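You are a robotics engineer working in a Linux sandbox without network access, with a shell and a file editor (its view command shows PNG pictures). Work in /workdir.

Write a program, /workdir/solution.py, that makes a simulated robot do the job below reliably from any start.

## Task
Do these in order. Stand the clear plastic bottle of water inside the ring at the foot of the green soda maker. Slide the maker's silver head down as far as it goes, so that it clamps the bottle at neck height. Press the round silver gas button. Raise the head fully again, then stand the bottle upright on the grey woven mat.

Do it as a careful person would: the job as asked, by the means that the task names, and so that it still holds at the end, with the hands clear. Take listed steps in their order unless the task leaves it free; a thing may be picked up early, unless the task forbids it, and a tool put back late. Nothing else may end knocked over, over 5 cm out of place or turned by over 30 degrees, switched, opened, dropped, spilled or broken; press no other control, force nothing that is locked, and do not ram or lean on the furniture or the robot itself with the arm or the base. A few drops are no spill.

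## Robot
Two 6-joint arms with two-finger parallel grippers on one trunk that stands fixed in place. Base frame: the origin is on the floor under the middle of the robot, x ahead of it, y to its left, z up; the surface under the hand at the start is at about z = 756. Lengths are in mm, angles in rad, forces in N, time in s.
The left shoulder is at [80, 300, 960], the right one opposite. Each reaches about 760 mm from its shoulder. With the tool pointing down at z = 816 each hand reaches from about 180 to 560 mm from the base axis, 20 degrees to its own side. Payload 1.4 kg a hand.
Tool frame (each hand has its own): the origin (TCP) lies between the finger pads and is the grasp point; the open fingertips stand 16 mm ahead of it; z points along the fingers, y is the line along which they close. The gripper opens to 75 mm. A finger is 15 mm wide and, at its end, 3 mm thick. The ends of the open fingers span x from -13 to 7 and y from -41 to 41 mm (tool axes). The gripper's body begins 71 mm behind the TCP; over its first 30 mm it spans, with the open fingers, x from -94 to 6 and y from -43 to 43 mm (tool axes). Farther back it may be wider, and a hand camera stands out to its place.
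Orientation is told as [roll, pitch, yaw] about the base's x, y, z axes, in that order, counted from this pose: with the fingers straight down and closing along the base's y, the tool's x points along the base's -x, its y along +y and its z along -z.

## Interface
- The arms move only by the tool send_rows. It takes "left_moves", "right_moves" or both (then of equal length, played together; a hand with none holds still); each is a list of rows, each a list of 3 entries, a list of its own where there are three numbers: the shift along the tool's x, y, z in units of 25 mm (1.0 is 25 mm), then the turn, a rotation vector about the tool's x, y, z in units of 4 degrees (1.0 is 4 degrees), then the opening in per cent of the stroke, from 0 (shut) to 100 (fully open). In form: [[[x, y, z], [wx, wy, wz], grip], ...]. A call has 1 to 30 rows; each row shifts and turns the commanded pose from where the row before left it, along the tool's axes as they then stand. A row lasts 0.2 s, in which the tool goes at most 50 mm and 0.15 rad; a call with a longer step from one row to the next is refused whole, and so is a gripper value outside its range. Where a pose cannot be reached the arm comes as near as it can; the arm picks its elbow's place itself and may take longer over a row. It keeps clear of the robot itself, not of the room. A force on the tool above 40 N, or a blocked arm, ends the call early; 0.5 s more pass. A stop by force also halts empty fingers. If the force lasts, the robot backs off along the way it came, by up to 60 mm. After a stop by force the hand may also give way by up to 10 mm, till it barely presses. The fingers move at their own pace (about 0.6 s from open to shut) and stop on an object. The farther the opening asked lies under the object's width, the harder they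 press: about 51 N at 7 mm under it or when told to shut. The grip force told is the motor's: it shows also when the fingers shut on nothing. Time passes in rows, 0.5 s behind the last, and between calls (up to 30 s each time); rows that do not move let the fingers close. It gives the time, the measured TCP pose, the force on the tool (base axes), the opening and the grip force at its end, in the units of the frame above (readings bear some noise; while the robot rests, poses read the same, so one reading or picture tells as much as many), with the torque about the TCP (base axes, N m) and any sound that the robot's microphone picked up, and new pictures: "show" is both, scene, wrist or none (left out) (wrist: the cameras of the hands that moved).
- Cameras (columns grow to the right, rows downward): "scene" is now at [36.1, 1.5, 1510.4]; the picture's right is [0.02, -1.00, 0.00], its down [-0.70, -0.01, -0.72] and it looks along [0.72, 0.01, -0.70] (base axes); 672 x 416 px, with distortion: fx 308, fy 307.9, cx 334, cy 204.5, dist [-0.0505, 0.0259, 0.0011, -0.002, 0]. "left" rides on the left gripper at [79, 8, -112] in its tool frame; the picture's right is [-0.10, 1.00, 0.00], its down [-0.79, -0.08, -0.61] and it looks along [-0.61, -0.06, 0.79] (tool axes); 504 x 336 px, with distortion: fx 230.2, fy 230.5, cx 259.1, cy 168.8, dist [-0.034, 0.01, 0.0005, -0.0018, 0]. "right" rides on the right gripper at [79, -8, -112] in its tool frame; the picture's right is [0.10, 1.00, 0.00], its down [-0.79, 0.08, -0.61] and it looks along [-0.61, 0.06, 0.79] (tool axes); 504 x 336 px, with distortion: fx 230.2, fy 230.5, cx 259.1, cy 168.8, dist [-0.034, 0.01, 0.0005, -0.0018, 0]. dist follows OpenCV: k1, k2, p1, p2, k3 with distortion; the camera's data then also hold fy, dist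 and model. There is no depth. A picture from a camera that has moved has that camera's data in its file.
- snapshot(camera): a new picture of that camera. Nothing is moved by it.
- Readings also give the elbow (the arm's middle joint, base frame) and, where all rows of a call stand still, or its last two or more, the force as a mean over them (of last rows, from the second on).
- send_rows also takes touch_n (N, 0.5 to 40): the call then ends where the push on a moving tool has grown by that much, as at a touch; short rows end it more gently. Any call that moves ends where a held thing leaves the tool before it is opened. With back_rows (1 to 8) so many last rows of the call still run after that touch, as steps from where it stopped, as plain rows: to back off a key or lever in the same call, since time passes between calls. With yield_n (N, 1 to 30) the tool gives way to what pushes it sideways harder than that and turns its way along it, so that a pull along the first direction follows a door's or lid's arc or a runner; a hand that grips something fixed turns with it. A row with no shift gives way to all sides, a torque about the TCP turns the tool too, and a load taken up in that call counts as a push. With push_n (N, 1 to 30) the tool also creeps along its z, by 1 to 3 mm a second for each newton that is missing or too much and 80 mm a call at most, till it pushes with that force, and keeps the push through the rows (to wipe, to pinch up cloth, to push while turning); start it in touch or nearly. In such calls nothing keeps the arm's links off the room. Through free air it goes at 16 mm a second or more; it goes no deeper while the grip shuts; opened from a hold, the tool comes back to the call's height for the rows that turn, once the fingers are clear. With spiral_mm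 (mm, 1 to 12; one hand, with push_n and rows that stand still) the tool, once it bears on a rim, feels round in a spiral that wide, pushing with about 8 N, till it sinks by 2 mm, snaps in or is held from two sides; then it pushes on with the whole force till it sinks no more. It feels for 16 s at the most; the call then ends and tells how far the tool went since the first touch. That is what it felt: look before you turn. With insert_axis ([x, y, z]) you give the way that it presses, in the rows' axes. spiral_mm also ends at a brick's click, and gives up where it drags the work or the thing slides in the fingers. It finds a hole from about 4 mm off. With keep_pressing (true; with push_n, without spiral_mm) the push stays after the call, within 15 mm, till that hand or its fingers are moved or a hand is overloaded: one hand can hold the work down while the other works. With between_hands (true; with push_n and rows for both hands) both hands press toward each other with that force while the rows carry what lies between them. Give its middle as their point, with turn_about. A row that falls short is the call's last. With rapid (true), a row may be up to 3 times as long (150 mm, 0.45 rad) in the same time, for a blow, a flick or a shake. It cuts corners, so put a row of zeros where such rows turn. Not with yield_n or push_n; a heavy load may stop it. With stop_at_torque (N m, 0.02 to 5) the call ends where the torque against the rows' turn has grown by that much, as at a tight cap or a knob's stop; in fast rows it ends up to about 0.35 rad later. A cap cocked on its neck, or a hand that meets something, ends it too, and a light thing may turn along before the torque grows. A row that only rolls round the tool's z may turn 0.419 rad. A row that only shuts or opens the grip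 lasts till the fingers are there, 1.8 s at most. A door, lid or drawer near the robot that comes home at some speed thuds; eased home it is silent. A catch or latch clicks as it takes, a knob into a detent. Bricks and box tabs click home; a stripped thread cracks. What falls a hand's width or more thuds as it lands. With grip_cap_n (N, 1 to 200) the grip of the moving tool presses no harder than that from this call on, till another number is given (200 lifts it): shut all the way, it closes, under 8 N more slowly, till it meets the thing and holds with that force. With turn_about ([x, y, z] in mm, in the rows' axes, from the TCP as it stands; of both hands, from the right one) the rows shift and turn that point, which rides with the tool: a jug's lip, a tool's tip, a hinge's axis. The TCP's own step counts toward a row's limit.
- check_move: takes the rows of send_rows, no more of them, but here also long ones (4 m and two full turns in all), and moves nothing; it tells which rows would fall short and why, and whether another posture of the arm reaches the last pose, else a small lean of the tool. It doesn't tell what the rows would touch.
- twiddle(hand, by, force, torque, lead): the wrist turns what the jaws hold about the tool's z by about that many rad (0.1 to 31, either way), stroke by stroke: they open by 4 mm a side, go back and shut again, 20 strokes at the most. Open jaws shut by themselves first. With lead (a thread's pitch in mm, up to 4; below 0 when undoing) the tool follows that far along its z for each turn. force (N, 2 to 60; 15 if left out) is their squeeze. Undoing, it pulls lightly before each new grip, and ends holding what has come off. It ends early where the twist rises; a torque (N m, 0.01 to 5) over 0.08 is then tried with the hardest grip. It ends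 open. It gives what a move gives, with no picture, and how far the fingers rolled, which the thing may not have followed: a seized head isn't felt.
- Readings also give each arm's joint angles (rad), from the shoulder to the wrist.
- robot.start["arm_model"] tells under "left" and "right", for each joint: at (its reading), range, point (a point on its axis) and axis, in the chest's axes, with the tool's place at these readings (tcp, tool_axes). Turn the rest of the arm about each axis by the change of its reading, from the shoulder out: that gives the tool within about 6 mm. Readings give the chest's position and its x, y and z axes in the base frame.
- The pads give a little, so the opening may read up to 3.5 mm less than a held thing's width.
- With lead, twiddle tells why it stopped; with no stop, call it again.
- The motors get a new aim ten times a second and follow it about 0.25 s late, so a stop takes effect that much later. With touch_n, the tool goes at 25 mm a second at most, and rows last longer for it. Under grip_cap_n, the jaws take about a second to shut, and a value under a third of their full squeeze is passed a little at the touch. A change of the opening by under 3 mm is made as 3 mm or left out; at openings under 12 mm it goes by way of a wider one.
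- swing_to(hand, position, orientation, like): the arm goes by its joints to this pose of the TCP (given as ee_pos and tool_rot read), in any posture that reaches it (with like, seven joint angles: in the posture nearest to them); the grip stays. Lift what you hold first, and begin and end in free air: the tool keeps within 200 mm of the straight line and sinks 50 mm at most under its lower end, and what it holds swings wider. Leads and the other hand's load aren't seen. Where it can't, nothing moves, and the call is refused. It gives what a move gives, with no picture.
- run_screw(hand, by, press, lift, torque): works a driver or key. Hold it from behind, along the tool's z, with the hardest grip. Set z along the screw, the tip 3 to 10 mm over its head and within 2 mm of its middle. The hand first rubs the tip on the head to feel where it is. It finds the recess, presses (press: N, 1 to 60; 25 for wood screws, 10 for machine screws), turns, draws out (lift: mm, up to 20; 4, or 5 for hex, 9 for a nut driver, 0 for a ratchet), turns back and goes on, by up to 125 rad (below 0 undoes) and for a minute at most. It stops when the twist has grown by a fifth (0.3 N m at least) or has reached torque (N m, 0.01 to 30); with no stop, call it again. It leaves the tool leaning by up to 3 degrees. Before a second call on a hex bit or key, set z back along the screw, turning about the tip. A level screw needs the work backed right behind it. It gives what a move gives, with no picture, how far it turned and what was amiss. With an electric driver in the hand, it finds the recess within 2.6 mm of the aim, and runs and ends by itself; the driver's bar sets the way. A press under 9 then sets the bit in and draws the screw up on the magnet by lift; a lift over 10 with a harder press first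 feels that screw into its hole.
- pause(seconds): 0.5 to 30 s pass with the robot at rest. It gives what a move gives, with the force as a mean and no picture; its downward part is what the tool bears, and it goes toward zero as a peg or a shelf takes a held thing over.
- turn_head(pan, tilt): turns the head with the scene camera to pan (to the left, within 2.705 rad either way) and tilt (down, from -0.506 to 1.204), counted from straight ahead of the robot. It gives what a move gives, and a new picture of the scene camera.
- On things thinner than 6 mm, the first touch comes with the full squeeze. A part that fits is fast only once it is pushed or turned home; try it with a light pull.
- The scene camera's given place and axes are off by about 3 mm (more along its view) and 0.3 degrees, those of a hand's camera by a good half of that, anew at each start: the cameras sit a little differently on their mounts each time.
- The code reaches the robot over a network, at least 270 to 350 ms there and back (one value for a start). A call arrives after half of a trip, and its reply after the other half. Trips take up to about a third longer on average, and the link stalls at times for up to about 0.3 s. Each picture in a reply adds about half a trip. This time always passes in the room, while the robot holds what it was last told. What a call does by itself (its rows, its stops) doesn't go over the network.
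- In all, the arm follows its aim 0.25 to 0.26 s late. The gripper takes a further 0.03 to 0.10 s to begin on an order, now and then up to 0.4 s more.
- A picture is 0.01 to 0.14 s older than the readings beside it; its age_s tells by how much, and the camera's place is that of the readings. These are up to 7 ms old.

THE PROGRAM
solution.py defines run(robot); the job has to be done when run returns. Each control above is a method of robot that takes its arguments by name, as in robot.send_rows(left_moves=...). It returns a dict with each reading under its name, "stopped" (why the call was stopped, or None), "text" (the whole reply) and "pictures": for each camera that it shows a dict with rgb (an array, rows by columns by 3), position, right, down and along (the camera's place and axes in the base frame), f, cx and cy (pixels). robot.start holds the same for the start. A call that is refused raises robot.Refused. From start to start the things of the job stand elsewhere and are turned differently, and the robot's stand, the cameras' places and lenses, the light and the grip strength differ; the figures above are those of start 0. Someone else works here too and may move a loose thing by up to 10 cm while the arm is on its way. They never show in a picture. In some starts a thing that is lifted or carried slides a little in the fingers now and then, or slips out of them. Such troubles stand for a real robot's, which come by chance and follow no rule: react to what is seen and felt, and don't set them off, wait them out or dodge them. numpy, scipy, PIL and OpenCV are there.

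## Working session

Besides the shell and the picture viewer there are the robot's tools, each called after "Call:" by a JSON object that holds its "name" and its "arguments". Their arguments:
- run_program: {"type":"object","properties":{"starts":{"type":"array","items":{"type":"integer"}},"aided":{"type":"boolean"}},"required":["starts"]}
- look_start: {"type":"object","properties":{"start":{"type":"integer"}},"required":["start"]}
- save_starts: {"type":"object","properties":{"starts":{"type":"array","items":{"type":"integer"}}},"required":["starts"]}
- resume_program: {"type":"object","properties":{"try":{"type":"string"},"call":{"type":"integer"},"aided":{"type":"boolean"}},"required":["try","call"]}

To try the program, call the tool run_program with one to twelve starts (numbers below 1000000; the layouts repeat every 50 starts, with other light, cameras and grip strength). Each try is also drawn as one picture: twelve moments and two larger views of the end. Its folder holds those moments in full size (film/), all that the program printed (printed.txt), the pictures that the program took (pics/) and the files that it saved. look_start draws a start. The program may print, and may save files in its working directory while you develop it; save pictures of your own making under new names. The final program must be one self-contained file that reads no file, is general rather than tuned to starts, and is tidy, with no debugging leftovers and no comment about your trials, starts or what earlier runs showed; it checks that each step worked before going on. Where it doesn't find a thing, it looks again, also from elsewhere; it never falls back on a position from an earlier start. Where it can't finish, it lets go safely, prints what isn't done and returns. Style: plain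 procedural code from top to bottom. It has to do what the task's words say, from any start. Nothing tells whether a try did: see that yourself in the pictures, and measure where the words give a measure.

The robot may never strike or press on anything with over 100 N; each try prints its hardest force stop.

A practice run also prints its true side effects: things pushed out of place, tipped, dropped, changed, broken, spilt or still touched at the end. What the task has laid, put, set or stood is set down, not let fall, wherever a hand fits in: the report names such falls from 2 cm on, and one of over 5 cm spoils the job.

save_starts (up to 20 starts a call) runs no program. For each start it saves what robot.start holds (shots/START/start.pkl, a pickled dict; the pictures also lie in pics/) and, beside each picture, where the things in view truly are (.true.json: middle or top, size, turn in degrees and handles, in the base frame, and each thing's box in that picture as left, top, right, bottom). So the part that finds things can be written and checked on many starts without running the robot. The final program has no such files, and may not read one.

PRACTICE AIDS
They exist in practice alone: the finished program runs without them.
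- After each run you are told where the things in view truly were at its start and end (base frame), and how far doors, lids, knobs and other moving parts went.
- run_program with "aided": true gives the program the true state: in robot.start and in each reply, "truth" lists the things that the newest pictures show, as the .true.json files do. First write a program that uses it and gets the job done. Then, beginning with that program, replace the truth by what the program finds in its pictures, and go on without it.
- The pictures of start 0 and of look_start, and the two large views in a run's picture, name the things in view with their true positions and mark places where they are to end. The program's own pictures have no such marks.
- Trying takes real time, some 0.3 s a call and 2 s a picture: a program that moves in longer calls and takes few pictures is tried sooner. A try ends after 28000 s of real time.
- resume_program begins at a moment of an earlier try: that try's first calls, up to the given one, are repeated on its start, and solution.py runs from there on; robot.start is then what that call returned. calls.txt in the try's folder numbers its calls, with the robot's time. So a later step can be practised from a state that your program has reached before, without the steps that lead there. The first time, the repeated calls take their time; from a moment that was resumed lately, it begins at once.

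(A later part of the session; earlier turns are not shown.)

```bash
cd /workdir; cat src/b_see.py
```

```text
# ---------------------------------------------------------------- pictures

def turn_by(vector):
    return Rotation.from_rotvec(vector).as_matrix()


def heading(azimuth):
    return np.array([np.cos(azimuth), np.sin(azimuth), 0.0])


def project(picture, points):
    d = points - picture["position"]
    depth = np.maximum(d @ picture["along"], 1e-3)
    x = np.clip(d @ picture["right"] / depth, -2, 2)
    y = np.clip(d @ picture["down"] / depth, -2, 2)
    k1, k2, p1, p2, k3 = picture["dist"]
    r = x * x + y * y
    s = 1 + r * (k1 + r * (k2 + r * k3))
    u = picture["cx"] + picture["f"] * (x * s + 2 * p1 * x * y + p2 * (r + 2 * x * x))
    v = picture["cy"] + picture["fy"] * (y * s + 2 * p2 * x * y + p1 * (r + 2 * y * y))
    return np.stack([u, v], -1).astype(np.float32)


def values_at(picture, image, points):
    """The image's values at a two-dimensional array of points, zero outside the picture."""
    return cv2.remap(image.astype(np.float32), project(picture, points), None, cv2.INTER_LINEAR)


def level_grid(z, step):
    """Points that cover the robot's reach at one height."""
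    x, y = np.meshgrid(np.arange(100, 900, step), np.arange(-700, 800, step))
    return np.dstack([x, y, np.full(x.shape, z)]).astype(float)


def colours(picture):
    return gaussian_filter(picture["rgb"].astype(np.float32), (0.7, 0.7, 0)).transpose(2, 0, 1)


def saturation(picture):
    rgb = colours(picture)
    return (rgb.max(0) - rgb.min(0)) / (rgb.max(0) + 10)


def edge_field(picture, blur=0.8, glints=1):
    """Edge directions as doubled-angle vectors, near length one however faint the edge is.
    Highlights narrower than glints pixels are left out."""
    red, green, blue = picture["rgb"].astype(np.float32).transpose(2, 0, 1)
    grey = cv2.morphologyEx(gaussian_filter((red + green + blue) / 3, 0.4), cv2.MORPH_OPEN, np.ones((1, glints)))
    field = 0
    for layers in ([grey], [red - green, (red + green) / 2 - blue]):
        slopes = [gaussian_filter(a, blur, (0, 1)) + 1j * gaussian_filter(a, blur, (1, 0)) for a in layers]
        energy = sum(np.abs(s) ** 2 for s in slopes).astype(np.float32)
        field = field + sum(s * s for s in slopes) / (cv2.dilate(energy, np.ones((3, 3))) + 3 * np.median(energy) + 1e-6)
    return np.dstack([field.real, field.imag]).astype(np.float32) / 2


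def fit_outline(picture, field, outline, pivot, spread, samples=4000, kept=120):
    """Shift an outline (rows of point and tangent) and turn it about the pivot till it lies on edges.
    spread holds the likely size of the shift and turn. Returns shift, rotation and score."""
    pixels = project(picture, outline[:, :3])
    outline = outline[((pixels > 0) & (pixels < field.shape[1::-1])).all(1)]
    if len(outline) < 20:
        return np.zeros(3), np.eye(3), 0.0
    along = project(picture, outline[:, :3] + outline[:, 3:]) - project(picture, outline[:, :3])
    doubled = 2 * np.arctan2(along[:, 0], -along[:, 1])
    normals = np.c_[np.cos(doubled), np.sin(doubled)].ravel() / len(outline)

    def scores(tries):
        moves = tries * spread
        points = (outline[:, :3] - pivot) @ turn_by(-moves[:, 3:]) + pivot + moves[:, None, :3]
        return values_at(picture, field, points).reshape(len(tries), -1) @ normals - 0.003 * (tries ** 2).sum(1)

    tries = RNG.normal(size=(samples, 6)) * np.greater(spread, 0)
    score = np.concatenate([scores(part) for part in np.array_split(tries, samples // 2000 + 1)])
    best = np.argsort(-score)[:kept]
    tries, score = tries[best], score[best]
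    for generation in range(60):
        apart = tries[RNG.integers(kept, size=kept)] - tries[RNG.integers(kept, size=kept)]
        if generation < 30:
            step = 0.1 * (RNG.normal(size=tries.shape) * np.greater(spread, 0) + apart)
        else:
            step = tries[np.argsort(-score)[RNG.integers(kept // 10, size=kept)]] - tries + 0.6 * apart
        fresh = tries + step * RNG.random((kept, 1)) ** 0.5
        fresh_score = scores(fresh)
        better = fresh_score > score
        tries[better], score[better] = fresh[better], fresh_score[better]
    move = tries[score.argmax()] * spread
    return move[:3], turn_by(move[3:]), score.max()


# ---------------------------------------------------------------- outlines

def placed(outline, origin, rotation):
    return np.c_[outline[:, :3] @ rotation.T + origin, outline[:, 3:] @ rotation.T]


def block_rim(block, step):
    """Evenly spaced points round a block, with their tangents."""
    middle, length, width, radius = block[:4]
    a = np.linspace(0, 2 * np.pi, 81) + 0.01
    x = middle + np.sign(np.cos(a)) * (length - radius) + radius * np.cos(a)
    y = np.sign(np.sin(a)) * (width - radius) + radius * np.sin(a)
    way = np.r_[0, np.cumsum(np.hypot(np.diff(x), np.diff(y)))]
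    at = np.arange(0, way[-1], step)
    rim, ahead = (np.c_[np.interp(s, way, x), np.interp(s, way, y)] for s in (at, at + 1))
    return rim, ahead - rim


def inside_block(block, points):
    middle, length, width, radius, bottom, top = block
    corner = np.abs(points[..., :2] - [middle, 0]) - [length - radius, width - radius]
    within = np.linalg.norm(np.maximum(corner, 0), axis=-1) < radius - 1
    return within & (points[..., 2] > bottom + 1) & (points[..., 2] < top - 1)


def maker_outline(eye, maker, parts=(FOOT, COLUMN, HEAD, BUTTON), step=7):
    """The edges of these parts of the maker that can be seen from the eye."""
    rotation = turn_by(UP * maker["yaw"])
    eye = (eye - maker["seat"]) @ rotation
    blocks = {block: block for block in (FOOT, COLUMN, BUTTON)}
    blocks[HEAD] = HEAD[:4] + (HEAD[4] - maker["drop"], HEAD[5] - maker["drop"])
    rows = []
    for part in parts:
        middle, bottom, top = blocks[part][0], *blocks[part][4:]
        rim, tangents = block_rim(part, step)
        for z in (top,) if part in (COLUMN, BUTTON) else (top, bottom):
            rows += [[*point, z, *tangent, 0] for point, tangent in zip(rim, tangents)]
        rim = block_rim(part, 1)[0]
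        bearing = np.angle((rim - eye[:2]) @ [1, 1j] / complex(middle - eye[0], -eye[1]))
        for side in (rim[bearing.argmin()], rim[bearing.argmax()]):
            rows += [[*side, z, 0, 0, 1] for z in np.arange(bottom + step / 2, top, step)]
    rows = np.array(rows)
    to_eye = eye - rows[:, :3]
    to_eye /= np.linalg.norm(to_eye, axis=1, keepdims=True)
    rays = rows[:, None, :3] + to_eye[:, None] * np.geomspace(3, 450, 60)[:, None]
    hidden = np.any([inside_block(block, rays).any(1) for block in blocks.values()], 0)
    return placed(rows[~hidden], maker["seat"], rotation)


def bottle_outline(eye, foot, axis=UP, up_to=225, step=4):
    """The bottle's outline as seen from the eye, as far as a height on it."""
    rotation = turn_by(np.cross(UP, axis))
    eye = (eye - foot) @ rotation
    facing, distance = np.arctan2(eye[1], eye[0]), np.hypot(eye[0], eye[1])
    rows = []
    for (z0, r0), (z1, r1) in zip(BOTTLE, BOTTLE[1:]):
        slope = (r1 - r0) / (z1 - z0)
        grazing = (r0 + slope * (eye[2] - z0)) / distance
        for side in (-1, 1) if abs(grazing) < 1 else ():
            out = heading(facing + side * np.arccos(grazing))
            rows += [[*(out * (r0 + slope * (z - z0)) + UP * z), *(out * slope + UP)]
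                     for z in np.arange(z0 + step / 2, z1, step)]
    for (z, radius), span in ((BOTTLE[0], 1.5), (BOTTLE[-1], np.pi)):
        rows += [[*(heading(a) * radius + UP * z), *heading(a + np.pi / 2)]
                 for a in facing + np.linspace(-span, span, int(2.5 * span * radius / step))]
    rows = np.array(rows)
    return placed(rows[rows[:, 2] <= up_to], foot, rotation)


# ---------------------------------------------------------------- finding things with the head camera

def fit_maker(picture, field, maker, reach, parts=(FOOT, COLUMN, HEAD, BUTTON)):
    """The maker's place within about reach of a guess, and the fit's score."""
    outline = maker_outline(picture["position"], maker, parts)
    shift, rotation, score = fit_outline(picture, field, outline, maker["seat"], [reach, reach, 0, 0, 0, reach / 100])
    return dict(maker, seat=maker["seat"] + shift, yaw=maker["yaw"] + np.arctan2(rotation[1, 0], rotation[0, 0])), score


def find_maker(picture, drop):
    """Start from the near end of each large green patch. None if no patch fits."""
    red, green, blue = colours(picture)
    grid = level_grid(TABLE + 10, 4)
    mask = values_at(picture, (green - np.maximum(red, 0.9 * blue)) / (green + red + 20), grid) > 0.04
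    count, labels, stats, _ = cv2.connectedComponentsWithStats(cv2.morphologyEx(mask.astype(np.uint8), cv2.MORPH_OPEN, np.ones((3, 3))))
    field, fits = edge_field(picture), []
    for label in [k for k in range(1, count) if stats[k, cv2.CC_STAT_AREA] > 400]:
        away = grid[labels == label] - picture["position"]
        distance = np.hypot(away[:, 0], away[:, 1])
        front = away[distance < distance.min() + 25].mean(0)
        bearing = np.arctan2(front[1], front[0])
        seat = np.r_[(picture["position"] + front + 50 * heading(bearing))[:2], SEAT]
        for yaw in bearing + np.array([-25, 0, 25]) * DEG:
            fits.append(fit_maker(picture, field, dict(seat=seat, yaw=yaw, drop=drop), 15))
    if not fits:
        return None
    maker, score = fit_maker(picture, field, max(fits, key=lambda fit: fit[1])[0], 4)
    print("maker score", score)  #DBG
    return maker if score > 0.25 else None


def head_drop(picture, maker):
    """How far the maker's head stands below its highest place."""
    field, fits = edge_field(picture), []
    maker = fit_maker(picture, field, maker, 2, (FOOT, COLUMN, BUTTON))[0]
    for drop in np.linspace(0, HEAD_TRAVEL, 4):
        outline = maker_outline(picture["position"], dict(maker, drop=drop), (HEAD,), 3)
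        shift, _, score = fit_outline(picture, field, outline, maker["seat"], [0, 0, 10, 0, 0, 0], 500, 30)
        fits.append((score, drop - shift[2]))
    return max(fits)[1]


def fit_bottle(picture, field, foot, reach, lean=0.0, axis=UP, up_to=225):
    """The bottle's foot and axis near a guess, and the fit's score. The foot's height is taken as known."""
    outline = bottle_outline(picture["position"], foot, axis, up_to)
    shift, rotation, score = fit_outline(picture, field, outline, foot, [reach, reach, 0, lean, lean, 0], 3000, 60)
    return foot + shift, rotation @ axis, score


def find_bottle(picture, near=None):
    """Where the bottle stands on the table: a pale shape of its width, with its outline. None if nowhere."""
    grid = level_grid(TABLE, 8)
    away = (grid - picture["position"]) * [1, 1, 0]
    away /= np.linalg.norm(away, axis=2, keepdims=True)
    across = np.cross(UP, away)
    colour = np.minimum(saturation(picture), 0.45)
    inside = np.mean([values_at(picture, colour, grid + UP * z + across * w) for z in (0, 50, 100, 150) for w in (-25, 0, 25)], 0)
    outside = np.mean([values_at(picture, colour, grid + UP * z + across * w) for z in (0, 50, 100, 150) for w in (-54, 54)]
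                      + [values_at(picture, colour, grid - away * 58)] * 3, 0)
    paler = (outside - inside).astype(np.float32)
    if near is not None:
        paler[np.linalg.norm((grid - near)[..., :2], axis=2) > 160] = -1
    peaks = (paler == cv2.dilate(paler, np.ones((7, 7)))) & (paler > 0.04)
    field = edge_field(picture)
    fits = [fit_bottle(picture, field, foot, 12) for foot in grid[peaks][np.argsort(-paler[peaks])[:6]]]
    print("bottle scores", np.round(sorted(f[2] for f in fits)[::-1], 2))  #DBG
    foot, _, score = max(fits, key=lambda fit: fit[2], default=(None, None, 0))
    return foot if score > 0.3 else None


def woven(picture):
    """Where the picture shows grey weave."""
    grey = picture["rgb"].astype(np.float32).mean(2)
    weave = gaussian_filter(np.abs(gaussian_filter(grey, 0.7) - gaussian_filter(grey, 2)) / (grey + 20), 2.5)
    return (saturation(picture) < 0.25) & (weave > 0.012)


def find_mat(picture):
    """Points on the woven patch within the tablecloth, and how far each lies from its edge. None if there is none."""
    red, green, blue = colours(picture)
    grid = level_grid(TABLE + 3, 4)
    cloth = values_at(picture, (red > 1.4 * green + 10) & (blue > 0.9 * green), grid) > 0.5
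    cloth = cv2.morphologyEx(cloth.astype(np.uint8), cv2.MORPH_OPEN, np.ones((5, 5)))
    if not cloth.any():
        return None
    table = cv2.fillConvexPoly(np.zeros_like(cloth), cv2.convexHull(cv2.findNonZero(cloth)), 1)
    mask = (values_at(picture, woven(picture), grid) > 0.5) & (table > 0)
    mask = cv2.morphologyEx(mask.astype(np.uint8), cv2.MORPH_CLOSE, np.ones((3, 3)))
    depth = 4 * cv2.distanceTransform(np.pad(mask, 1), cv2.DIST_L2, 5)[1:-1, 1:-1]
    if depth.max() < 65:
        return None
    labels = cv2.connectedComponents((depth > 55).astype(np.uint8))[1]
    on_mat = labels == labels.flat[depth.argmax()]
    return grid[on_mat], depth[on_mat]
```

```bash
cd /workdir; cat src/c_arm.py
```

```text
# ---------------------------------------------------------------- the arm's geometry

def aim(azimuth, dip=0.0, roll=0.0):
    """The tool's axes with the fingers along an azimuth, dipped below the level and rolled."""
    return turn_by(UP * azimuth) @ turn_by([0, dip - np.pi / 2, 0]) @ FINGERS_DOWN @ turn_by(UP * roll)


def azimuth_of(rotation):
    return np.arctan2(rotation[1, 2], rotation[0, 2])


def turn_between(first, second):
    return Rotation.from_matrix(first.T @ second).as_rotvec()


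def pose_at(arm, joints):
    out = heading(joints[0])
    side = np.cross(UP, out)
    upper, fore, link = (out * np.sin(a) + UP * np.cos(a) for a in np.cumsum(joints[1:4]) - [0, ELBOW_BEND, 0])
    z = link * np.cos(joints[4]) + side * np.sin(joints[4])
    x = turn_by(z * joints[5]) @ np.cross(side, link)
    rotation = np.c_[x, np.cross(z, x), z]
    wrist = arm["shoulder"] + SHOULDER_OUT * out + UPPER_ARM * upper + FOREARM * fore + WRIST * link
    return wrist + rotation @ WRIST_TO_TCP, rotation


def joints_for(arm, position, rotation):
    x, _, z = rotation.T
    wrist = position - rotation @ WRIST_TO_TCP - arm["shoulder"]
    swing = np.arctan2(wrist[1], wrist[0])
    out = heading(swing)
    side = np.cross(UP, out)
    link = z - side * (z @ side)
    link /= np.linalg.norm(link)
    ahead, above = (wrist - WRIST * link) @ out - SHOULDER_OUT, (wrist - WRIST * link)[2]
    bend = np.arccos(np.clip((ahead ** 2 + above ** 2 - UPPER_ARM ** 2 - FOREARM ** 2) / (2 * UPPER_ARM * FOREARM), -1, 1))
    lean = np.arctan2(ahead, above) - np.arctan2(FOREARM * np.sin(bend), UPPER_ARM + FOREARM * np.cos(bend))
    pitch = (np.arctan2(link @ out, link[2]) - lean - bend - ELBOW_BEND + np.pi) % (2 * np.pi) - np.pi
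    unrolled = np.cross(side, link)
    roll = np.arctan2(np.cross(unrolled, x) @ z, unrolled @ x)
    return np.array([swing, lean, bend + ELBOW_BEND, pitch, np.arcsin(np.clip(z @ side, -1, 1)), roll])


def per_newton(arm, joints):
    """What the soft joints must be told on top, for the tool to push upward with one newton."""
    heights = np.array([pose_at(arm, joints + step)[0][2] for step in 1e-4 * np.eye(6)])
    return (heights - pose_at(arm, joints)[0][2]) / 1e-4 / STIFFNESS


def read_pose(arm):
    reply, hand = arm["reply"], arm["hand"]
    return np.array(reply[hand + "_ee_pos"]), Rotation.from_euler("xyz", reply[hand + "_tool_rot"]).as_matrix() @ FINGERS_DOWN


def corrected(arm, pose):
    """Where the tool truly is when the motors read this pose."""
    return pose[0] + arm["shift"] - UP * FLEX * arm["load"], arm["turn"] @ pose[1]


def true_pose(arm):
    return corrected(arm, read_pose(arm))


def wanted_pose(arm):
    return corrected(arm, pose_at(arm, arm["want"]))


def joints_to_reach(arm, position, rotation, load=0.0):
    return joints_for(arm, position - arm["shift"] + UP * FLEX * load, arm["turn"].T @ rotation)


def strain(arm, position, rotation, load=0.0, shove=0.0):
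    """Zero for an easy pose. It grows toward the ends of the joints' range, and where a lasting load or
    a brief shove makes the arm trail its command so far that the robot would take it for blocked."""
    joints = joints_to_reach(arm, position, rotation)
    told = joints + (load + shove) * per_newton(arm, joints) if load or shove else joints
    reached = pose_at(arm, joints)[0]
    room = np.minimum([joints, told] - LOWEST, HIGHEST - [joints, told]).min()
    missed = np.linalg.norm(reached + arm["shift"] - position)
    trail = np.linalg.norm(pose_at(arm, told)[0] - reached) if load else 0
    blocked = max(0, trail - 52) / 5 + max(0, trail - 64) + 100 * max(0, abs(told - joints)[1] - 0.16)
    return 30 * max(0, 0.15 - room) + missed / 10 + blocked


# ---------------------------------------------------------------- moving

def new_arm(robot, hand, side):
    arm = dict(robot=robot, hand=hand, side=side, reply=robot.start, grip=100,
               shoulder=np.array(robot.start["chest position"]) + [60, -300 * side, 0],
               shift=np.zeros(3), turn=np.eye(3), sighted=False, parked=False, hold=None)
    start_from(arm, joints_for(arm, *read_pose(arm)))
    return arm


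def start_from(arm, joints):
    arm.update(want=joints, sent=joints, load=0.0, trim=np.zeros(6), drag=np.zeros(6))


def swing(arm, joints):
    """Go to these joint angles outright, so that the robot's command and the one kept here agree."""
    position, rotation = pose_at(arm, joints)
    with warnings.catch_warnings():
        warnings.simplefilter("ignore")
        angles = Rotation.from_matrix(rotation @ FINGERS_DOWN).as_euler("xyz")
    arm["reply"] = arm["robot"].swing_to(hand=arm["hand"], position=position.tolist(), orientation=angles.tolist())
    start_from(arm, joints)


def rows_between(arm, first, last):
    for count in range(1, 200):
        poses = [pose_at(arm, joints) for joints in np.linspace(first, last, count + 1)]
        steps = [((b[0] - a[0]) @ a[1], turn_between(a[1], b[1])) for a, b in zip(poses, poses[1:])]
        if all(np.linalg.norm(shift) < 48 and np.linalg.norm(turn) < 0.145 for shift, turn in steps):
            break
    return [[(shift / 25).tolist(), (turn / (4 * DEG)).tolist(), arm["grip"]] for shift, turn in steps]


def play(*parts):
    """Command one arm or both, each given with a list of joint angles, a row each.
    Raises RuntimeError if the robot stops."""
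    rows = {}
    for arm, path in parts:
        path = np.clip([arm["sent"], *path], LOWEST, HIGHEST)
        rows[arm["hand"]] = [row for first, last in zip(path, path[1:]) for row in rows_between(arm, first, last)]
        arm.update(sent=path[-1], parked=False)
    count = max(map(len, rows.values()))
    for arm, _ in parts:
        rows[arm["hand"]] += [[[0, 0, 0], [0, 0, 0], arm["grip"]]] * (count - len(rows[arm["hand"]]))
    for k in range(0, count, 30):
        reply = parts[0][0]["robot"].send_rows(**{hand + "_moves": rows[hand][k:k + 30] for hand in rows}, show="none")
        for arm, _ in parts:
            arm["reply"] = reply
            note("play", arm)  #DBG
            if reply["stopped"]:
                start_from(arm, joints_for(arm, *read_pose(arm)))
        if reply["stopped"]:
            raise RuntimeError(reply["stopped"])


def follow(arm, poses, load=None, trim=None):
    """Lead the tool through true poses while the load it is to bear and the joints' trim change evenly.
    Each joint is led by its friction. Where the wrist can't bend up far enough, the fingers dip."""
    loads = np.linspace(arm["load"], arm["load"] if load is None else load, len(poses) + 1)[1:]
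    trims = np.linspace(arm["trim"], arm["trim"] if trim is None else trim, len(poses) + 1)[1:]
    path = []
    for (position, rotation), load, trim in zip(poses, loads, trims):
        across = np.cross(UP, rotation[:, 2])
        for dip in np.arange(0, 30) * DEG:
            want = joints_to_reach(arm, position, turn_by(across * dip) @ rotation, load)
            drag = np.clip(arm["drag"] + 3 * (want - arm["want"]), -FRICTION, FRICTION)
            told = want + load * per_newton(arm, want) + trim + drag
            if told[3] > LOWEST[3]:
                break
        arm.update(want=want, load=load, trim=trim, drag=drag)
        path.append(told)
    play((arm, path))


def move(arm, position, rotation=None, load=None, step=30):
    """Go straight to a true pose. The trim fits one place only, so it fades on a long way."""
    start, start_rotation = wanted_pose(arm)
    turn = np.zeros(3) if rotation is None else turn_between(start_rotation, rotation)
    way = np.linalg.norm(position - start)
    change = 0 if load is None else abs(load - arm["load"])
    count = int(max(way / step, np.linalg.norm(turn) / 0.12, change / 1.2)) + 2
    poses = [(start + (position - start) * s, start_rotation @ turn_by(turn * s)) for s in np.linspace(0, 1, count + 1)[1:]]
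    follow(arm, poses, load, arm["trim"] * (way < 45 and change == 0))


def settle(arm, within=1.5):
    """Trim out what friction and load keep the joints short of their aim."""
    for _ in range(3):
        (position, rotation), (goal, goal_rotation) = read_pose(arm), pose_at(arm, arm["want"])
        if np.linalg.norm(position - goal) < within and np.linalg.norm(turn_between(rotation, goal_rotation)) < within * 0.7 * DEG:
            return
        short = arm["want"] - joints_for(arm, position, rotation)
        arm["drag"] = np.clip(arm["drag"] + 1.5 * short, -FRICTION, FRICTION)
        follow(arm, [wanted_pose(arm)] * 2, trim=np.clip(arm["trim"] + 0.7 * short, -0.04, 0.04))


def set_grip(arm, grip):
    if grip != arm["grip"]:
        arm["grip"] = grip
        play((arm, [arm["sent"]] * 3))


def push(arm, direction, travel, force, helpers=()):
    """Push straight up (1) or down (-1) from about touching, a little harder each time, till a click
    or till the tool has gone the travel and goes no farther. A helper bears down meanwhile.
    The robot cuts a hard push short, so a stroke may take several. Tells whether it clicked."""
    position, rotation = wanted_pose(arm)
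    start = height = position[2]
    rests = [(helper, helper["want"] + helper["trim"], per_newton(helper, helper["want"])) for helper in helpers]
    for _ in range(16):
        arm["want"] = joints_to_reach(arm, np.r_[position[:2], height], rotation)
        ramp = np.linspace(2.5, force, int(force / 5) + 2)
        loads = np.r_[ramp[1:], [force] * 4, ramp[-2::-1]]
        with contextlib.suppress(RuntimeError):
            play((arm, arm["want"] + arm["trim"] + np.outer(direction * loads, per_newton(arm, arm["want"]))),
                 *[(helper, rest - np.outer(1 + 0.55 * loads, upward)) for helper, rest, upward in rests])
        clicked = "heard: click" in arm["reply"]["text"]
        height, before = true_pose(arm)[0][2], height
        gone, gained = direction * (height - start), direction * (height - before)
        note("push", arm, force=force, gone=gone, clicked=clicked, stop=arm["reply"]["stopped"], hp=[true_pose(h)[0] for h in helpers])  #DBG
        if clicked or gone > travel + (25 if gained > 5 else 0):
            break
        force = min(force + 3 * (gained < 15), 36)
    return clicked


def park(arm):
    """Fold the arm high up and turn it to its own side, out of the picture."""
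    if arm["parked"]:
        return
    if read_pose(arm)[0][2] < 1050:
        play((arm, [arm["sent"] - [0, 0.7, 0, 0, 0, 0]]))
    play((arm, [np.r_[arm["sent"][0], FOLDED]]))
    swing(arm, np.r_[-0.8 * arm["side"], FOLDED])
    arm["parked"] = True


def overhead(position, rotation):
    """The pose at the safe height over a pose. The fingers dip little there, or it would be out of reach."""
    excess = max(0, -np.arcsin(rotation[2, 2]) - 12 * DEG)
    return np.r_[position[:2], max(position[2], SAFE_HEIGHT)], turn_by(excess * heading(azimuth_of(rotation) - np.pi / 2)) @ rotation


def travel(arms, arm, position, rotation):
    """Bring a hand over a pose at the safe height, with the other of these arms parked."""
    for other in arms:
        if other is not arm:
            park(other)
    above, rotation = overhead(position, rotation)
    if arm["parked"]:
        arm["want"] = joints_to_reach(arm, above, rotation)
        play((arm, [np.r_[arm["want"][0], FOLDED], arm["want"]]))
    else:
        here, here_rotation = wanted_pose(arm)
        move(arm, *overhead(np.r_[here[:2], max(here[2], above[2])], here_rotation))
        move(arm, above, rotation)


def withdraw(arm, distance):
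    """Draw the hand back, then up, and park it."""
    back_off(arm, distance)
    move(arm, *overhead(*wanted_pose(arm)))
    park(arm)


def back_off(arm, distance):
    position, rotation = wanted_pose(arm)
    move(arm, position - distance * heading(azimuth_of(rotation)), load=0.0, step=15)
```

```bash
cd /workdir; cat src/d_job.py
```

```text
# ---------------------------------------------------------------- keeping track of things and hands

def on_maker(maker, x, y, z):
    return maker["seat"] + turn_by(UP * maker["yaw"]) @ [x, y, z]


def from_foot(maker, point):
    """The level way from the core of the maker's foot to a point."""
    x, y, _ = (point - maker["seat"]) @ turn_by(UP * maker["yaw"])
    middle, length, width, radius = FOOT[:4]
    core = on_maker(maker, np.clip(x, middle - length + radius, middle + length - radius), np.clip(y, radius - width, width - radius), 0)
    return (point - core) * [1, 1, 0]


def standing_at(maker, point):
    """The point on the maker's foot or on the table under a point."""
    return np.r_[point[:2], SEAT if np.linalg.norm(from_foot(maker, point)) < FOOT[3] else TABLE]


def snapshot(robot, camera="scene"):
    return robot.snapshot(camera=camera)["pictures"][camera]


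def look_toward(robot, point):
    return robot.turn_head(pan=float(np.arctan2(point[1], point[0])), tilt=0.95)["pictures"]["scene"]


def look_round(robot, find):
    """Turn the head about till find returns something for its picture."""
    for pan, tilt in ((0, 0.9), (0.6, 0.9), (-0.6, 0.9), (0.3, 0.7), (-0.3, 0.7), (0.3, 1.1), (-0.3, 1.1)):
        found = find(robot.turn_head(pan=pan, tilt=tilt)["pictures"]["scene"])
        if found is not None:
            return found
    return None


def track_maker(picture, world):
    """Bring the maker's place and its head's drop up to date."""
    maker, score = fit_maker(picture, edge_field(picture), world["maker"], 5, (FOOT, COLUMN, BUTTON))
    maker = maker if score > 0.35 else find_maker(picture, maker["drop"])
    if maker is None:
        raise RuntimeError("the soda maker is not in sight")
    drop = np.clip(head_drop(picture, maker) - world["drop bias"], 0, HEAD_TRAVEL)
    world["maker"] = fit_maker(picture, edge_field(picture), dict(maker, drop=drop), 2)[0]
    note("maker", None, maker=world["maker"], score=score, drop=head_drop(picture, maker) - world["drop bias"])  #DBG
    return world["maker"]


def track_bottle(picture, world):
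    """Bring the standing bottle's place up to date."""
    field, maker = edge_field(picture), world["maker"]
    foot, _, score = fit_bottle(picture, field, standing_at(maker, world["bottle"]), 10)
    foot = foot if score > 0.33 else find_bottle(picture)
    note("bottle", None, foot=foot, score=score)  #DBG
    if foot is None:
        raise RuntimeError("the bottle is not in sight")
    if standing_at(maker, foot)[2] != foot[2]:
        foot = fit_bottle(picture, field, standing_at(maker, foot), 12)[0]
    world["bottle"] = foot
    return foot


def hand_view(arm, picture):
    """The hand's picture with its camera put where it is held to truly be."""
    axes = {name: arm["turn"] @ picture[name] for name in ("right", "down", "along")}
    return dict(picture, **axes, position=true_pose(arm)[0] + arm["turn"] @ (picture["position"] - read_pose(arm)[0]))


def fit_hand(arm, picture, maker, foot, blur, reach, angle, samples):
    """The arm with the correction under which its picture best shows these things, and the fit's score."""
    view = hand_view(arm, picture)
    outlines = [] if maker is None else [maker_outline(view["position"], maker, step=5)]
    outlines += [] if foot is None else [bottle_outline(view["position"], foot, step=2)]
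    shift, rotation, score = fit_outline(view, edge_field(picture, blur, 9), np.vstack(outlines),
                                         true_pose(arm)[0], [reach] * 3 + [angle] * 3, samples)
    return dict(arm, shift=arm["shift"] - shift @ rotation, turn=rotation.T @ arm["turn"]), score


def sight(arm, picture, maker, foot=None):
    """Correct the hand's true place from how its camera sees the maker and the standing bottle.
    A first sighting searches widely. The bottle has the last word on the shift. Tells whether it worked."""
    trial = arm
    for search in [(2.0, 18, 0.07, 60000)] * (not arm["sighted"]) + [(1.0, 7, 0.03, 15000), (0.8, 2.5, 0.01, 3000)]:
        trial, score = fit_hand(trial, picture, maker, foot, *search)
    bottle_score = 0  #DBG
    if foot is not None:
        by_bottle, bottle_score = fit_hand(trial, picture, None, foot, 0.8, 3, 0, 2000)
        trial = by_bottle if bottle_score > 0.17 else trial
    arm["sighted"] = score > (0.24 if foot is None else 0.19)
    note("sight", trial, score=score, bscore=bottle_score, maker=maker, foot=foot)  #DBG
    if arm["sighted"]:
        arm.update(shift=trial["shift"], turn=trial["turn"])
    return arm["sighted"]


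def home_in(arm, position, rotation, within, maker, foot=None):
    """Go to a pose and sight the hand there, again while that changes its place by much."""
    for _ in range(3):
        move(arm, position, rotation, step=20)
        before = arm["shift"]
        if sight(arm, snapshot(arm["robot"], arm["hand"]), maker, foot) and np.linalg.norm(arm["shift"] - before) < within:
            return
    raise RuntimeError("the hand's camera can't confirm where the hand is")


def crowding(maker, point, azimuth):
    """Zero where a level hand at the point is well clear of the maker's head and column."""
    x, y, _ = ((point - np.outer(np.arange(0, 300, 30), heading(azimuth)) - maker["seat"]) @ turn_by(UP * maker["yaw"])).T
    return max(0, 125 - np.hypot(x - np.clip(x, 0, COLUMN[0]), y).min()) / 10


def best_approach(arm, maker, point, dip, back, load=0.0, shove=0.0, roll=0.0, slant=45, leeway=25, lower=0, beside=False):
    """The cost, azimuth and dip of the easiest way to a point from a stand-off behind it.
    The hand best comes in slantwise from its own side of the maker."""
    options = []
    for off in np.arange(-leeway, leeway + 1, 5):
        azimuth = maker["yaw"] + arm["side"] * (slant + off) * DEG
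        for extra in sorted(range(-lower, 21, 2), key=abs):
            rotation = aim(azimuth, dip + extra * DEG, roll * arm["side"])
            reach = strain(arm, point, rotation, load, shove) + strain(arm, point - back * heading(azimuth), rotation)
            cost = abs(off) / 25 + abs(extra) / 5 + reach + (crowding(maker, point, azimuth) if beside else 0)
            options.append((cost, azimuth, dip + extra * DEG))
            if cost - reach > min(options)[0] or reach < 0.01:
                break
    return min(options)


def best_arm(arms, plan):
    """The arm whose plan, a cost first, is cheapest, and the rest of that plan. One at work is preferred."""
    (cost, *rest), arm = min(((plan(arm), arm) for arm in arms), key=lambda both: both[0][0] + 2 * both[1]["parked"])
    note("plan", arm, cost=cost, rest=[np.round(r / DEG) if np.ndim(r) == 0 else r.round() for r in rest])  #DBG
    if cost > 20:
        raise RuntimeError("out of both arms' reach")
    return arm, *rest


def face_maker(arms, arm, maker):
    """Give a hand its first sighting, well clear of the maker's head."""
    if not arm["sighted"]:
        point = on_maker(maker, 0, 0, HEAD[5] + 15)
        _, azimuth, dip = best_approach(arm, maker, point, 10 * DEG, 130)
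        position, rotation = point - 130 * heading(azimuth), aim(azimuth, dip)
        travel(arms, arm, position, rotation)
        home_in(arm, position, rotation, 20, maker)


# ---------------------------------------------------------------- handling the bottle

def holds_bottle(arm):
    return arm["hold"] is not None and 36 < arm["reply"][arm["hand"] + "_width"] < 50


def held_bottle(arm):
    """The held bottle's foot and axis, from the hand's place and how it sits in the fingers."""
    position, rotation = true_pose(arm)
    return position + rotation @ arm["hold"]["foot"], rotation @ aim(0, arm["hold"]["dip"])[2]


def holding_pose(arm, foot, azimuth, under_head=False):
    """The hand's pose that puts the held bottle's foot at a point. Under the maker's head
    the neck leans back toward the hand, so that the fingers stay clear."""
    lean = max(0, LEAN + arm["hold"]["dip"] / 2) * under_head
    rotation = aim(azimuth, arm["hold"]["dip"] - lean)
    return foot + UP * BOTTLE[0][1] * np.sin(lean) - rotation @ arm["hold"]["foot"], rotation


def plan_taking(arm, maker, foot):
    needs = dict(leeway=35) if foot[2] == SEAT else dict(leeway=45, beside=True)
    return best_approach(arm, maker, foot + UP * NECK, -4 * DEG, 110 if foot[2] == SEAT else 70, BOTTLE_WEIGHT, **needs)


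def take_bottle(robot, arms, arm, world):
    """Close the fingers on the neck of the standing bottle and lift it a little. Returns the hand's azimuth."""
    face_maker(arms, arm, world["maker"])
    maker, foot = world["maker"], track_bottle(snapshot(robot), world)
    in_maker = foot[2] == SEAT
    _, azimuth, dip = plan_taking(arm, maker, foot)
    rotation = aim(azimuth, dip)
    neck = foot + UP * NECK - GRIP_AHEAD * heading(azimuth)
    stand_off = neck - (110 if in_maker else 70) * heading(azimuth)
    travel(arms, arm, stand_off, rotation)
    set_grip(arm, 100)
    for position, within, seen in ((stand_off, 14, None if in_maker else foot), (neck - 22 * heading(azimuth), 8, foot)):
        if np.linalg.norm(track_bottle(snapshot(robot), world) - foot) > 10:
            raise RuntimeError("the bottle has been moved")
        home_in(arm, position, rotation, within, maker, seen)
    move(arm, neck, rotation, step=8)
    settle(arm, 2.5)
    position, rotation = true_pose(arm)
    arm["hold"] = dict(foot=(foot - position) @ rotation * [1, 0, 1], dip=-np.arcsin(rotation[2, 2]))
    set_grip(arm, 0)
    note("taken", arm, shot=True)  #DBG
    if not holds_bottle(arm):
        raise RuntimeError("the fingers missed the bottle's neck")
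    move(arm, *holding_pose(arm, foot + UP * HOVER, azimuth, in_maker), BOTTLE_WEIGHT, 5)
    settle(arm, 3)
    check_hold(arm, snapshot(robot, arm["hand"]))
    return azimuth


def check_hold(arm, picture):
    """See in the hand's picture that the bottle is still in the fingers, and note how far it has slid."""
    view, (foot, axis) = hand_view(arm, picture), held_bottle(arm)
    outline = bottle_outline(view["position"], foot, axis, step=3)
    shift, rotation, score = fit_outline(view, edge_field(picture, 0.8, 9), outline, foot + NECK * axis, [2, 2, 5, 0.03, 0.03, 0])
    note("hold", arm, slid=shift, turned=turn_between(np.eye(3), rotation) / DEG, score=score, shot=True)  #DBG
    if not holds_bottle(arm):
        raise RuntimeError("the bottle has left the fingers")
    if score > 0.2 and shift[2] < -2.5:
        arm["hold"]["foot"] = arm["hold"]["foot"] + shift[2] * axis @ true_pose(arm)[1]


def carry(arm, maker, goal, azimuth):
    """Carry the bottle low over the table to a point, round the maker's foot."""
    position, rotation = wanted_pose(arm)
    start = position + rotation @ arm["hold"]["foot"]
    start_azimuth = azimuth_of(rotation)
    count = int(max(np.linalg.norm(goal - start) / 14, abs(azimuth - start_azimuth) / 0.06)) + 2
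    poses = []
    for share in np.linspace(0, 1, count + 1)[1:]:
        foot = np.r_[(start + (goal - start) * share)[:2], goal[2]]
        away = from_foot(maker, foot)
        foot = foot + away * max(0, FOOT_BERTH / np.linalg.norm(away) - 1)
        poses.append(holding_pose(arm, foot, start_azimuth + (azimuth - start_azimuth) * share))
    follow(arm, poses, trim=np.zeros(6))


def hover_before_ring(arm, maker, azimuth, distance, z=SEAT, under_head=True):
    foot = np.r_[(maker["seat"] - distance * heading(azimuth))[:2], z + HOVER]
    move(arm, *holding_pose(arm, foot, azimuth, under_head), BOTTLE_WEIGHT, 10)


def lift_out(arm, maker, azimuth):
    """Take the held bottle off the maker's foot and down to the table's level beside it."""
    for distance in (45, 140):
        settle(arm, 3)
        hover_before_ring(arm, maker, azimuth, distance)
    hover_before_ring(arm, maker, azimuth, 140, TABLE, False)


def touch_down(arm, spot, azimuth, under_head=False):
    """Lower the held bottle onto a spot and hand its weight over."""
    pose = holding_pose(arm, spot, azimuth, under_head)
    move(arm, *pose, step=5)
    move(arm, *pose, load=0.0)


def let_go(arm, distance):
    """Slacken the arm, open the fingers and draw back. Opening can shift the robot's command, so it is set anew."""
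    resting = joints_for(arm, *read_pose(arm))
    play((arm, [resting] * 2))
    start_from(arm, resting)
    set_grip(arm, 100)
    arm["hold"] = None
    back_off(arm, distance)
    swing(arm, arm["want"])


def ring_error(robot, arm, world, z=None):
    """Where the head camera sees the held bottle's foot: from the ring's middle, and from where it was held to be."""
    picture, (foot, axis) = snapshot(robot), held_bottle(arm)
    field = edge_field(picture)
    maker, score = fit_maker(picture, field, world["maker"], 3)
    seen, seen_axis, bottle_score = fit_bottle(picture, field, np.r_[foot[:2], z or foot[2]], 8, 0.02, axis, 195)
    note("ring", arm, maker=maker, score=score, seen=seen, axis=seen_axis, held=(foot, axis), bscore=bottle_score)  #DBG
    if score < 0.25 or bottle_score < 0.25:
        raise RuntimeError("the bottle or the ring is not where it should be")
    world["maker"] = maker
    return (seen - maker["seat"]) * [1, 1, 0], (seen - foot) * [1, 1, 0]


def hover_over(robot, arm, world, offset, azimuth, within):
    """Bring the bottle's foot over a point near the ring's middle, by what the head camera sees."""
    for _ in range(4):
        move(arm, *holding_pose(arm, world["maker"]["seat"] + offset + UP * HOVER, azimuth, True), BOTTLE_WEIGHT, 10)
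        settle(arm, min(within, 3))
        error, surprise = ring_error(robot, arm, world)
        arm["hold"]["foot"] = arm["hold"]["foot"] + surprise @ true_pose(arm)[1]
        if np.linalg.norm(error - offset) < within:
            return


def recover(arm, world):
    """After trouble: set down the bottle if it is still held, and draw the hand back and up."""
    if arm["parked"] or "maker" not in world:
        return
    maker, rotation = world["maker"], wanted_pose(arm)[1]
    azimuth = azimuth_of(rotation)
    if arm["hold"] is not None:
        world["bottle"] = held_bottle(arm)[0]
        if holds_bottle(arm):
            if np.linalg.norm(from_foot(maker, world["bottle"])) < FOOT_BERTH - 15:
                move(arm, *holding_pose(arm, np.r_[world["bottle"][:2], SEAT + HOVER], azimuth, True), BOTTLE_WEIGHT, 5)
                lift_out(arm, maker, azimuth)
            world["bottle"] = standing_at(maker, held_bottle(arm)[0])
            touch_down(arm, world["bottle"], azimuth)
        let_go(arm, 40)
    withdraw(arm, 80)
    arm["sighted"] = False


# ---------------------------------------------------------------- the job's steps

def survey(robot, arms, world):
    for arm in arms:
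        park(arm)
    maker = look_round(robot, lambda picture: find_maker(picture, 0))
    if maker is None:
        raise RuntimeError("the soda maker is nowhere in sight")
    foot = look_round(robot, find_bottle)
    if foot is None:
        raise RuntimeError("the bottle is nowhere in sight")
    picture = look_toward(robot, (maker["seat"] + foot) / 2)
    world.update({"maker": maker, "bottle": foot, "drop bias": head_drop(picture, maker)})


def bottle_into_ring(robot, arms, world):
    picture = snapshot(robot)
    maker, foot = track_maker(picture, world), track_bottle(picture, world)
    arm = best_arm(arms, lambda arm: [plan_taking(arm, maker, foot)[0] + plan_taking(arm, maker, maker["seat"])[0]])[0]
    azimuth = take_bottle(robot, arms, arm, world)

    if world["bottle"][2] != SEAT:
        maker = track_maker(snapshot(robot), world)
        pitch = arm["hold"]["dip"] / 2 - LEAN
        azimuth = best_approach(arm, maker, maker["seat"] + UP * (NECK + HOVER), pitch, 140, BOTTLE_WEIGHT, leeway=35)[1]
        carry(arm, maker, np.r_[(maker["seat"] - 140 * heading(azimuth))[:2], TABLE + HOVER], azimuth)
        for distance in (140, 60):
            hover_before_ring(arm, world["maker"], azimuth, distance)
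            picture = snapshot(robot, arm["hand"])
            sight(arm, picture, world["maker"])
            check_hold(arm, picture)
            hover_over(robot, arm, world, -distance * heading(azimuth), azimuth, 10)
    offset = np.zeros(3)
    for _ in range(3):
        hover_over(robot, arm, world, offset, azimuth, 2)
        touch_down(arm, world["maker"]["seat"] + offset, azimuth, True)
        error = ring_error(robot, arm, world, SEAT)[0]
        if np.linalg.norm(error) < 4.5:
            break
        offset = np.clip(offset - 0.6 * error, -6, 6)
    let_go(arm, 110)

    picture = snapshot(robot)
    maker = track_maker(picture, world)
    foot, axis, score = fit_bottle(picture, edge_field(picture), maker["seat"], 6, 0.04)
    note("seated", arm, foot=foot, axis=axis, score=score, maker=maker)  #DBG
    world["bottle"] = foot
    if score < 0.25 or np.linalg.norm(foot - maker["seat"]) > 8 or axis[2] < np.cos(2.6 * DEG):
        raise RuntimeError("the bottle doesn't stand within the ring")


def lower_head(robot, arms, world):
    maker = track_maker(snapshot(robot), world)
    top = on_maker(maker, 10, 0, HEAD[5] - maker["drop"] + TIP_BELOW_TCP)
    arm, azimuth, dip = best_arm(arms, lambda arm: best_approach(arm, maker, top, 12 * DEG, 60, shove=-23, slant=60))
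    face_maker(arms, arm, maker)
    above = np.r_[top[:2], SEAT + HEAD[5] + 40]
    travel(arms, arm, above, aim(azimuth, dip))
    set_grip(arm, 0)
    move(arm, top, aim(azimuth, dip), step=10)
    clicked = push(arm, -1, HEAD_TRAVEL - maker["drop"] - 12, 12)
    move(arm, above, aim(azimuth, dip))
    back_off(arm, 110)
    if track_maker(snapshot(robot), world)["drop"] < HEAD_TRAVEL - (10 if clicked else 4):
        raise RuntimeError("the head is not all the way down")


def plan_press(arm, maker):
    button = on_maker(maker, BUTTON[0] - 15, 0, BUTTON[5] + TIP_BELOW_TCP + 15)
    return best_approach(arm, maker, button, 12 * DEG, 90, leeway=45, lower=10)


def press_button(robot, arms, world):
    maker = track_maker(snapshot(robot), world)
    arm, azimuth, dip = best_arm(arms, lambda arm: plan_press(arm, maker))
    rotation = aim(azimuth, dip)
    button = on_maker(maker, BUTTON[0], 0, BUTTON[5] + TIP_BELOW_TCP) - 16 * heading(azimuth)
    stand_off = button + UP * 20 - 90 * heading(azimuth)
    face_maker(arms, arm, maker)
    travel(arms, arm, stand_off, rotation)
    set_grip(arm, 0)
    home_in(arm, stand_off, rotation, 12, maker)
    move(arm, button + UP * 20, rotation, step=15)
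    move(arm, button, step=6)
    settle(arm, 4)
    clicked = push(arm, -1, 25, 8)
    move(arm, button + UP * 25, rotation)
    back_off(arm, 200 if np.cos(azimuth - maker["yaw"]) < 0.9 else 120)
    if not clicked:
        raise RuntimeError("the gas button didn't click")


def steady_maker(arms, arm, maker):
    """Lay shut fingertips on the maker's foot, between the ring and the column. Tells whether they reach there."""
    tip = on_maker(maker, 49, -41 * arm["side"], 3)
    cost, azimuth, dip = best_approach(arm, maker, tip, 35 * DEG, 70, shove=-18, roll=np.pi / 2, slant=55, leeway=15, lower=10)
    note("plan", arm, cost=cost, rest=[azimuth / DEG, dip / DEG])  #DBG
    if cost > 8:
        return False
    rotation = aim(azimuth, dip, arm["side"] * np.pi / 2)
    position = tip - 16 * rotation[:, 2]
    stand_off = position + UP * 35 - 65 * heading(azimuth)
    face_maker(arms, arm, maker)
    travel(arms, arm, stand_off - 50 * heading(azimuth), rotation)
    set_grip(arm, 0)
    move(arm, stand_off + UP * 20 - 50 * heading(azimuth), rotation)
    home_in(arm, stand_off, rotation, 12, maker)
    move(arm, position + UP * 20, rotation, step=12)
    settle(arm, 3)
    move(arm, position, rotation, step=6)
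    return True


def plan_fork(arm, maker):
    point = on_maker(maker, 33, -26 * arm["side"], (HEAD[4] + HEAD[5]) / 2 - maker["drop"])
    return *best_approach(arm, maker, point, -5 * DEG, 110, shove=30, roll=np.pi / 2, slant=55, leeway=10), point


def raise_head(robot, arms, world):
    """One hand's open jaws, one above the other, fork the head's side next to the bottle's neck.
    The other hand holds the maker down, which would tip otherwise."""
    maker = track_maker(snapshot(robot), world)
    arm, azimuth, dip, fork = best_arm(arms, lambda arm: plan_fork(arm, maker))
    rotation = aim(azimuth, dip, arm["side"] * np.pi / 2)
    face_maker(arms, arm, maker)
    helpers = [other for other in arms if other is not arm and steady_maker(arms, other, maker)]
    travel([arm] if helpers else arms, arm, fork - 110 * heading(azimuth), rotation)
    set_grip(arm, 100)
    home_in(arm, fork - 110 * heading(azimuth), rotation, 14, maker)
    home_in(arm, fork - 65 * heading(azimuth), rotation, 8, maker)
    move(arm, fork, rotation, step=10)
    settle(arm, 3)
    note("forked", arm, shot=True)  #DBG
    move(arm, fork + UP * 15, step=6)
    clicked = push(arm, 1, maker["drop"] - 12, 18, helpers)
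    risen = maker["drop"] if clicked else min(true_pose(arm)[0][2] - 15 - fork[2], maker["drop"])
    move(arm, fork + UP * (risen + 3), rotation)
    back_off(arm, 120)
    for helper in helpers:
        move(helper, wanted_pose(helper)[0] + UP * 30, step=10)
        withdraw(helper, 110)
    if track_maker(snapshot(robot), world)["drop"] > (10 if clicked else 4):
        raise RuntimeError("the head is not all the way up")


def plan_setting(arm, maker, mat):
    """The cost, azimuth and place of the best spot for this arm: near the mat's middle, and clear of the trunk."""
    spots, depths = mat
    best = np.inf, 0.0, spots[0]
    for spot, depth in zip(spots[::37], depths[::37]):
        neck = spot + UP * (NECK + HOVER)
        radial = np.arctan2(*(spot - arm["shoulder"])[1::-1])
        off_middle = max(0, 120 - depth) / 12 + np.linalg.norm(spot - spots.mean(0)) / 40
        if spot[0] > 245 and off_middle < best[0]:
            for azimuth in radial + arm["side"] * np.array([0, 15, 30]) * DEG:
                cost = off_middle + crowding(maker, neck, azimuth) + strain(arm, neck, aim(azimuth, -4 * DEG), BOTTLE_WEIGHT)
                if cost < best[0]:
                    best = cost, azimuth, spot
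    return best


def bottle_onto_mat(robot, arms, world):
    mat = look_round(robot, find_mat)
    if mat is None:
        raise RuntimeError("the mat is nowhere in sight")
    picture = look_toward(robot, (mat[0].mean(0) + world["maker"]["seat"]) / 2)
    maker, foot, mat = track_maker(picture, world), track_bottle(picture, world), find_mat(picture) or mat
    arm = best_arm(arms, lambda arm: [plan_taking(arm, maker, foot)[0] + plan_setting(arm, maker, mat)[0]])[0]
    azimuth = take_bottle(robot, arms, arm, world)
    if world["bottle"][2] == SEAT:
        lift_out(arm, maker, azimuth)
    check_hold(arm, snapshot(robot, arm["hand"]))

    _, azimuth, spot = plan_setting(arm, maker, mat)
    note("spot", arm, spot=spot, azimuth=azimuth / DEG)  #DBG
    carry(arm, maker, spot + UP * HOVER, azimuth)
    check_hold(arm, snapshot(robot, arm["hand"]))
    settle(arm, 3)
    touch_down(arm, spot, azimuth)
    note("down", arm, shot=True)  #DBG
    let_go(arm, 60)
    world["bottle"] = spot
    upright = fit_hand(arm, snapshot(robot, arm["hand"]), None, spot, 0.8, 5, 0.02, 6000)[1]
    withdraw(arm, 30)

    picture = look_toward(robot, spot)
    around = spot + 62 * np.array([[heading(np.arctan2(spot[1], spot[0]) + a) for a in np.linspace(1.6, 4.7, 20)]])
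    note("mat", arm, upright=upright, woven=values_at(picture, woven(picture), around).mean(), fit=fit_bottle(picture, edge_field(picture), spot, 12))  #DBG
    if upright < 0.12 or values_at(picture, woven(picture), around).mean() < 0.6:
        raise RuntimeError("the bottle doesn't stand on the mat")


def run(robot):
    arms = [new_arm(robot, "right", 1), new_arm(robot, "left", -1)]
    world = {}
    steps = [(survey, "find the soda maker and the bottle"),
             (bottle_into_ring, "stand the bottle in the ring"),
             (lower_head, "slide the head down"),
             (press_button, "press the gas button"),
             (raise_head, "raise the head"),
             (bottle_onto_mat, "stand the bottle on the mat")]
    for number, (step, name) in enumerate(steps):
        for _ in range(4):
            try:
                note("step", None, name=name)  #DBG
                step(robot, arms, world)
                break
            except (RuntimeError, robot.Refused) as trouble:
                print(f"Trouble, trying to {name}: {trouble}")
                note("trouble", None, text=str(trouble))  #DBG
                for arm in arms:
                    try:
                        recover(arm, world)
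                    except (RuntimeError, robot.Refused) as trouble:
                        print(f"Trouble, drawing the {arm['hand']} hand back: {trouble}")
        else:
            print("Not done:", "; ".join(name for _, name in steps[number:]))
            return
    print("Done: the water is fizzed and the bottle stands on the mat.")
```

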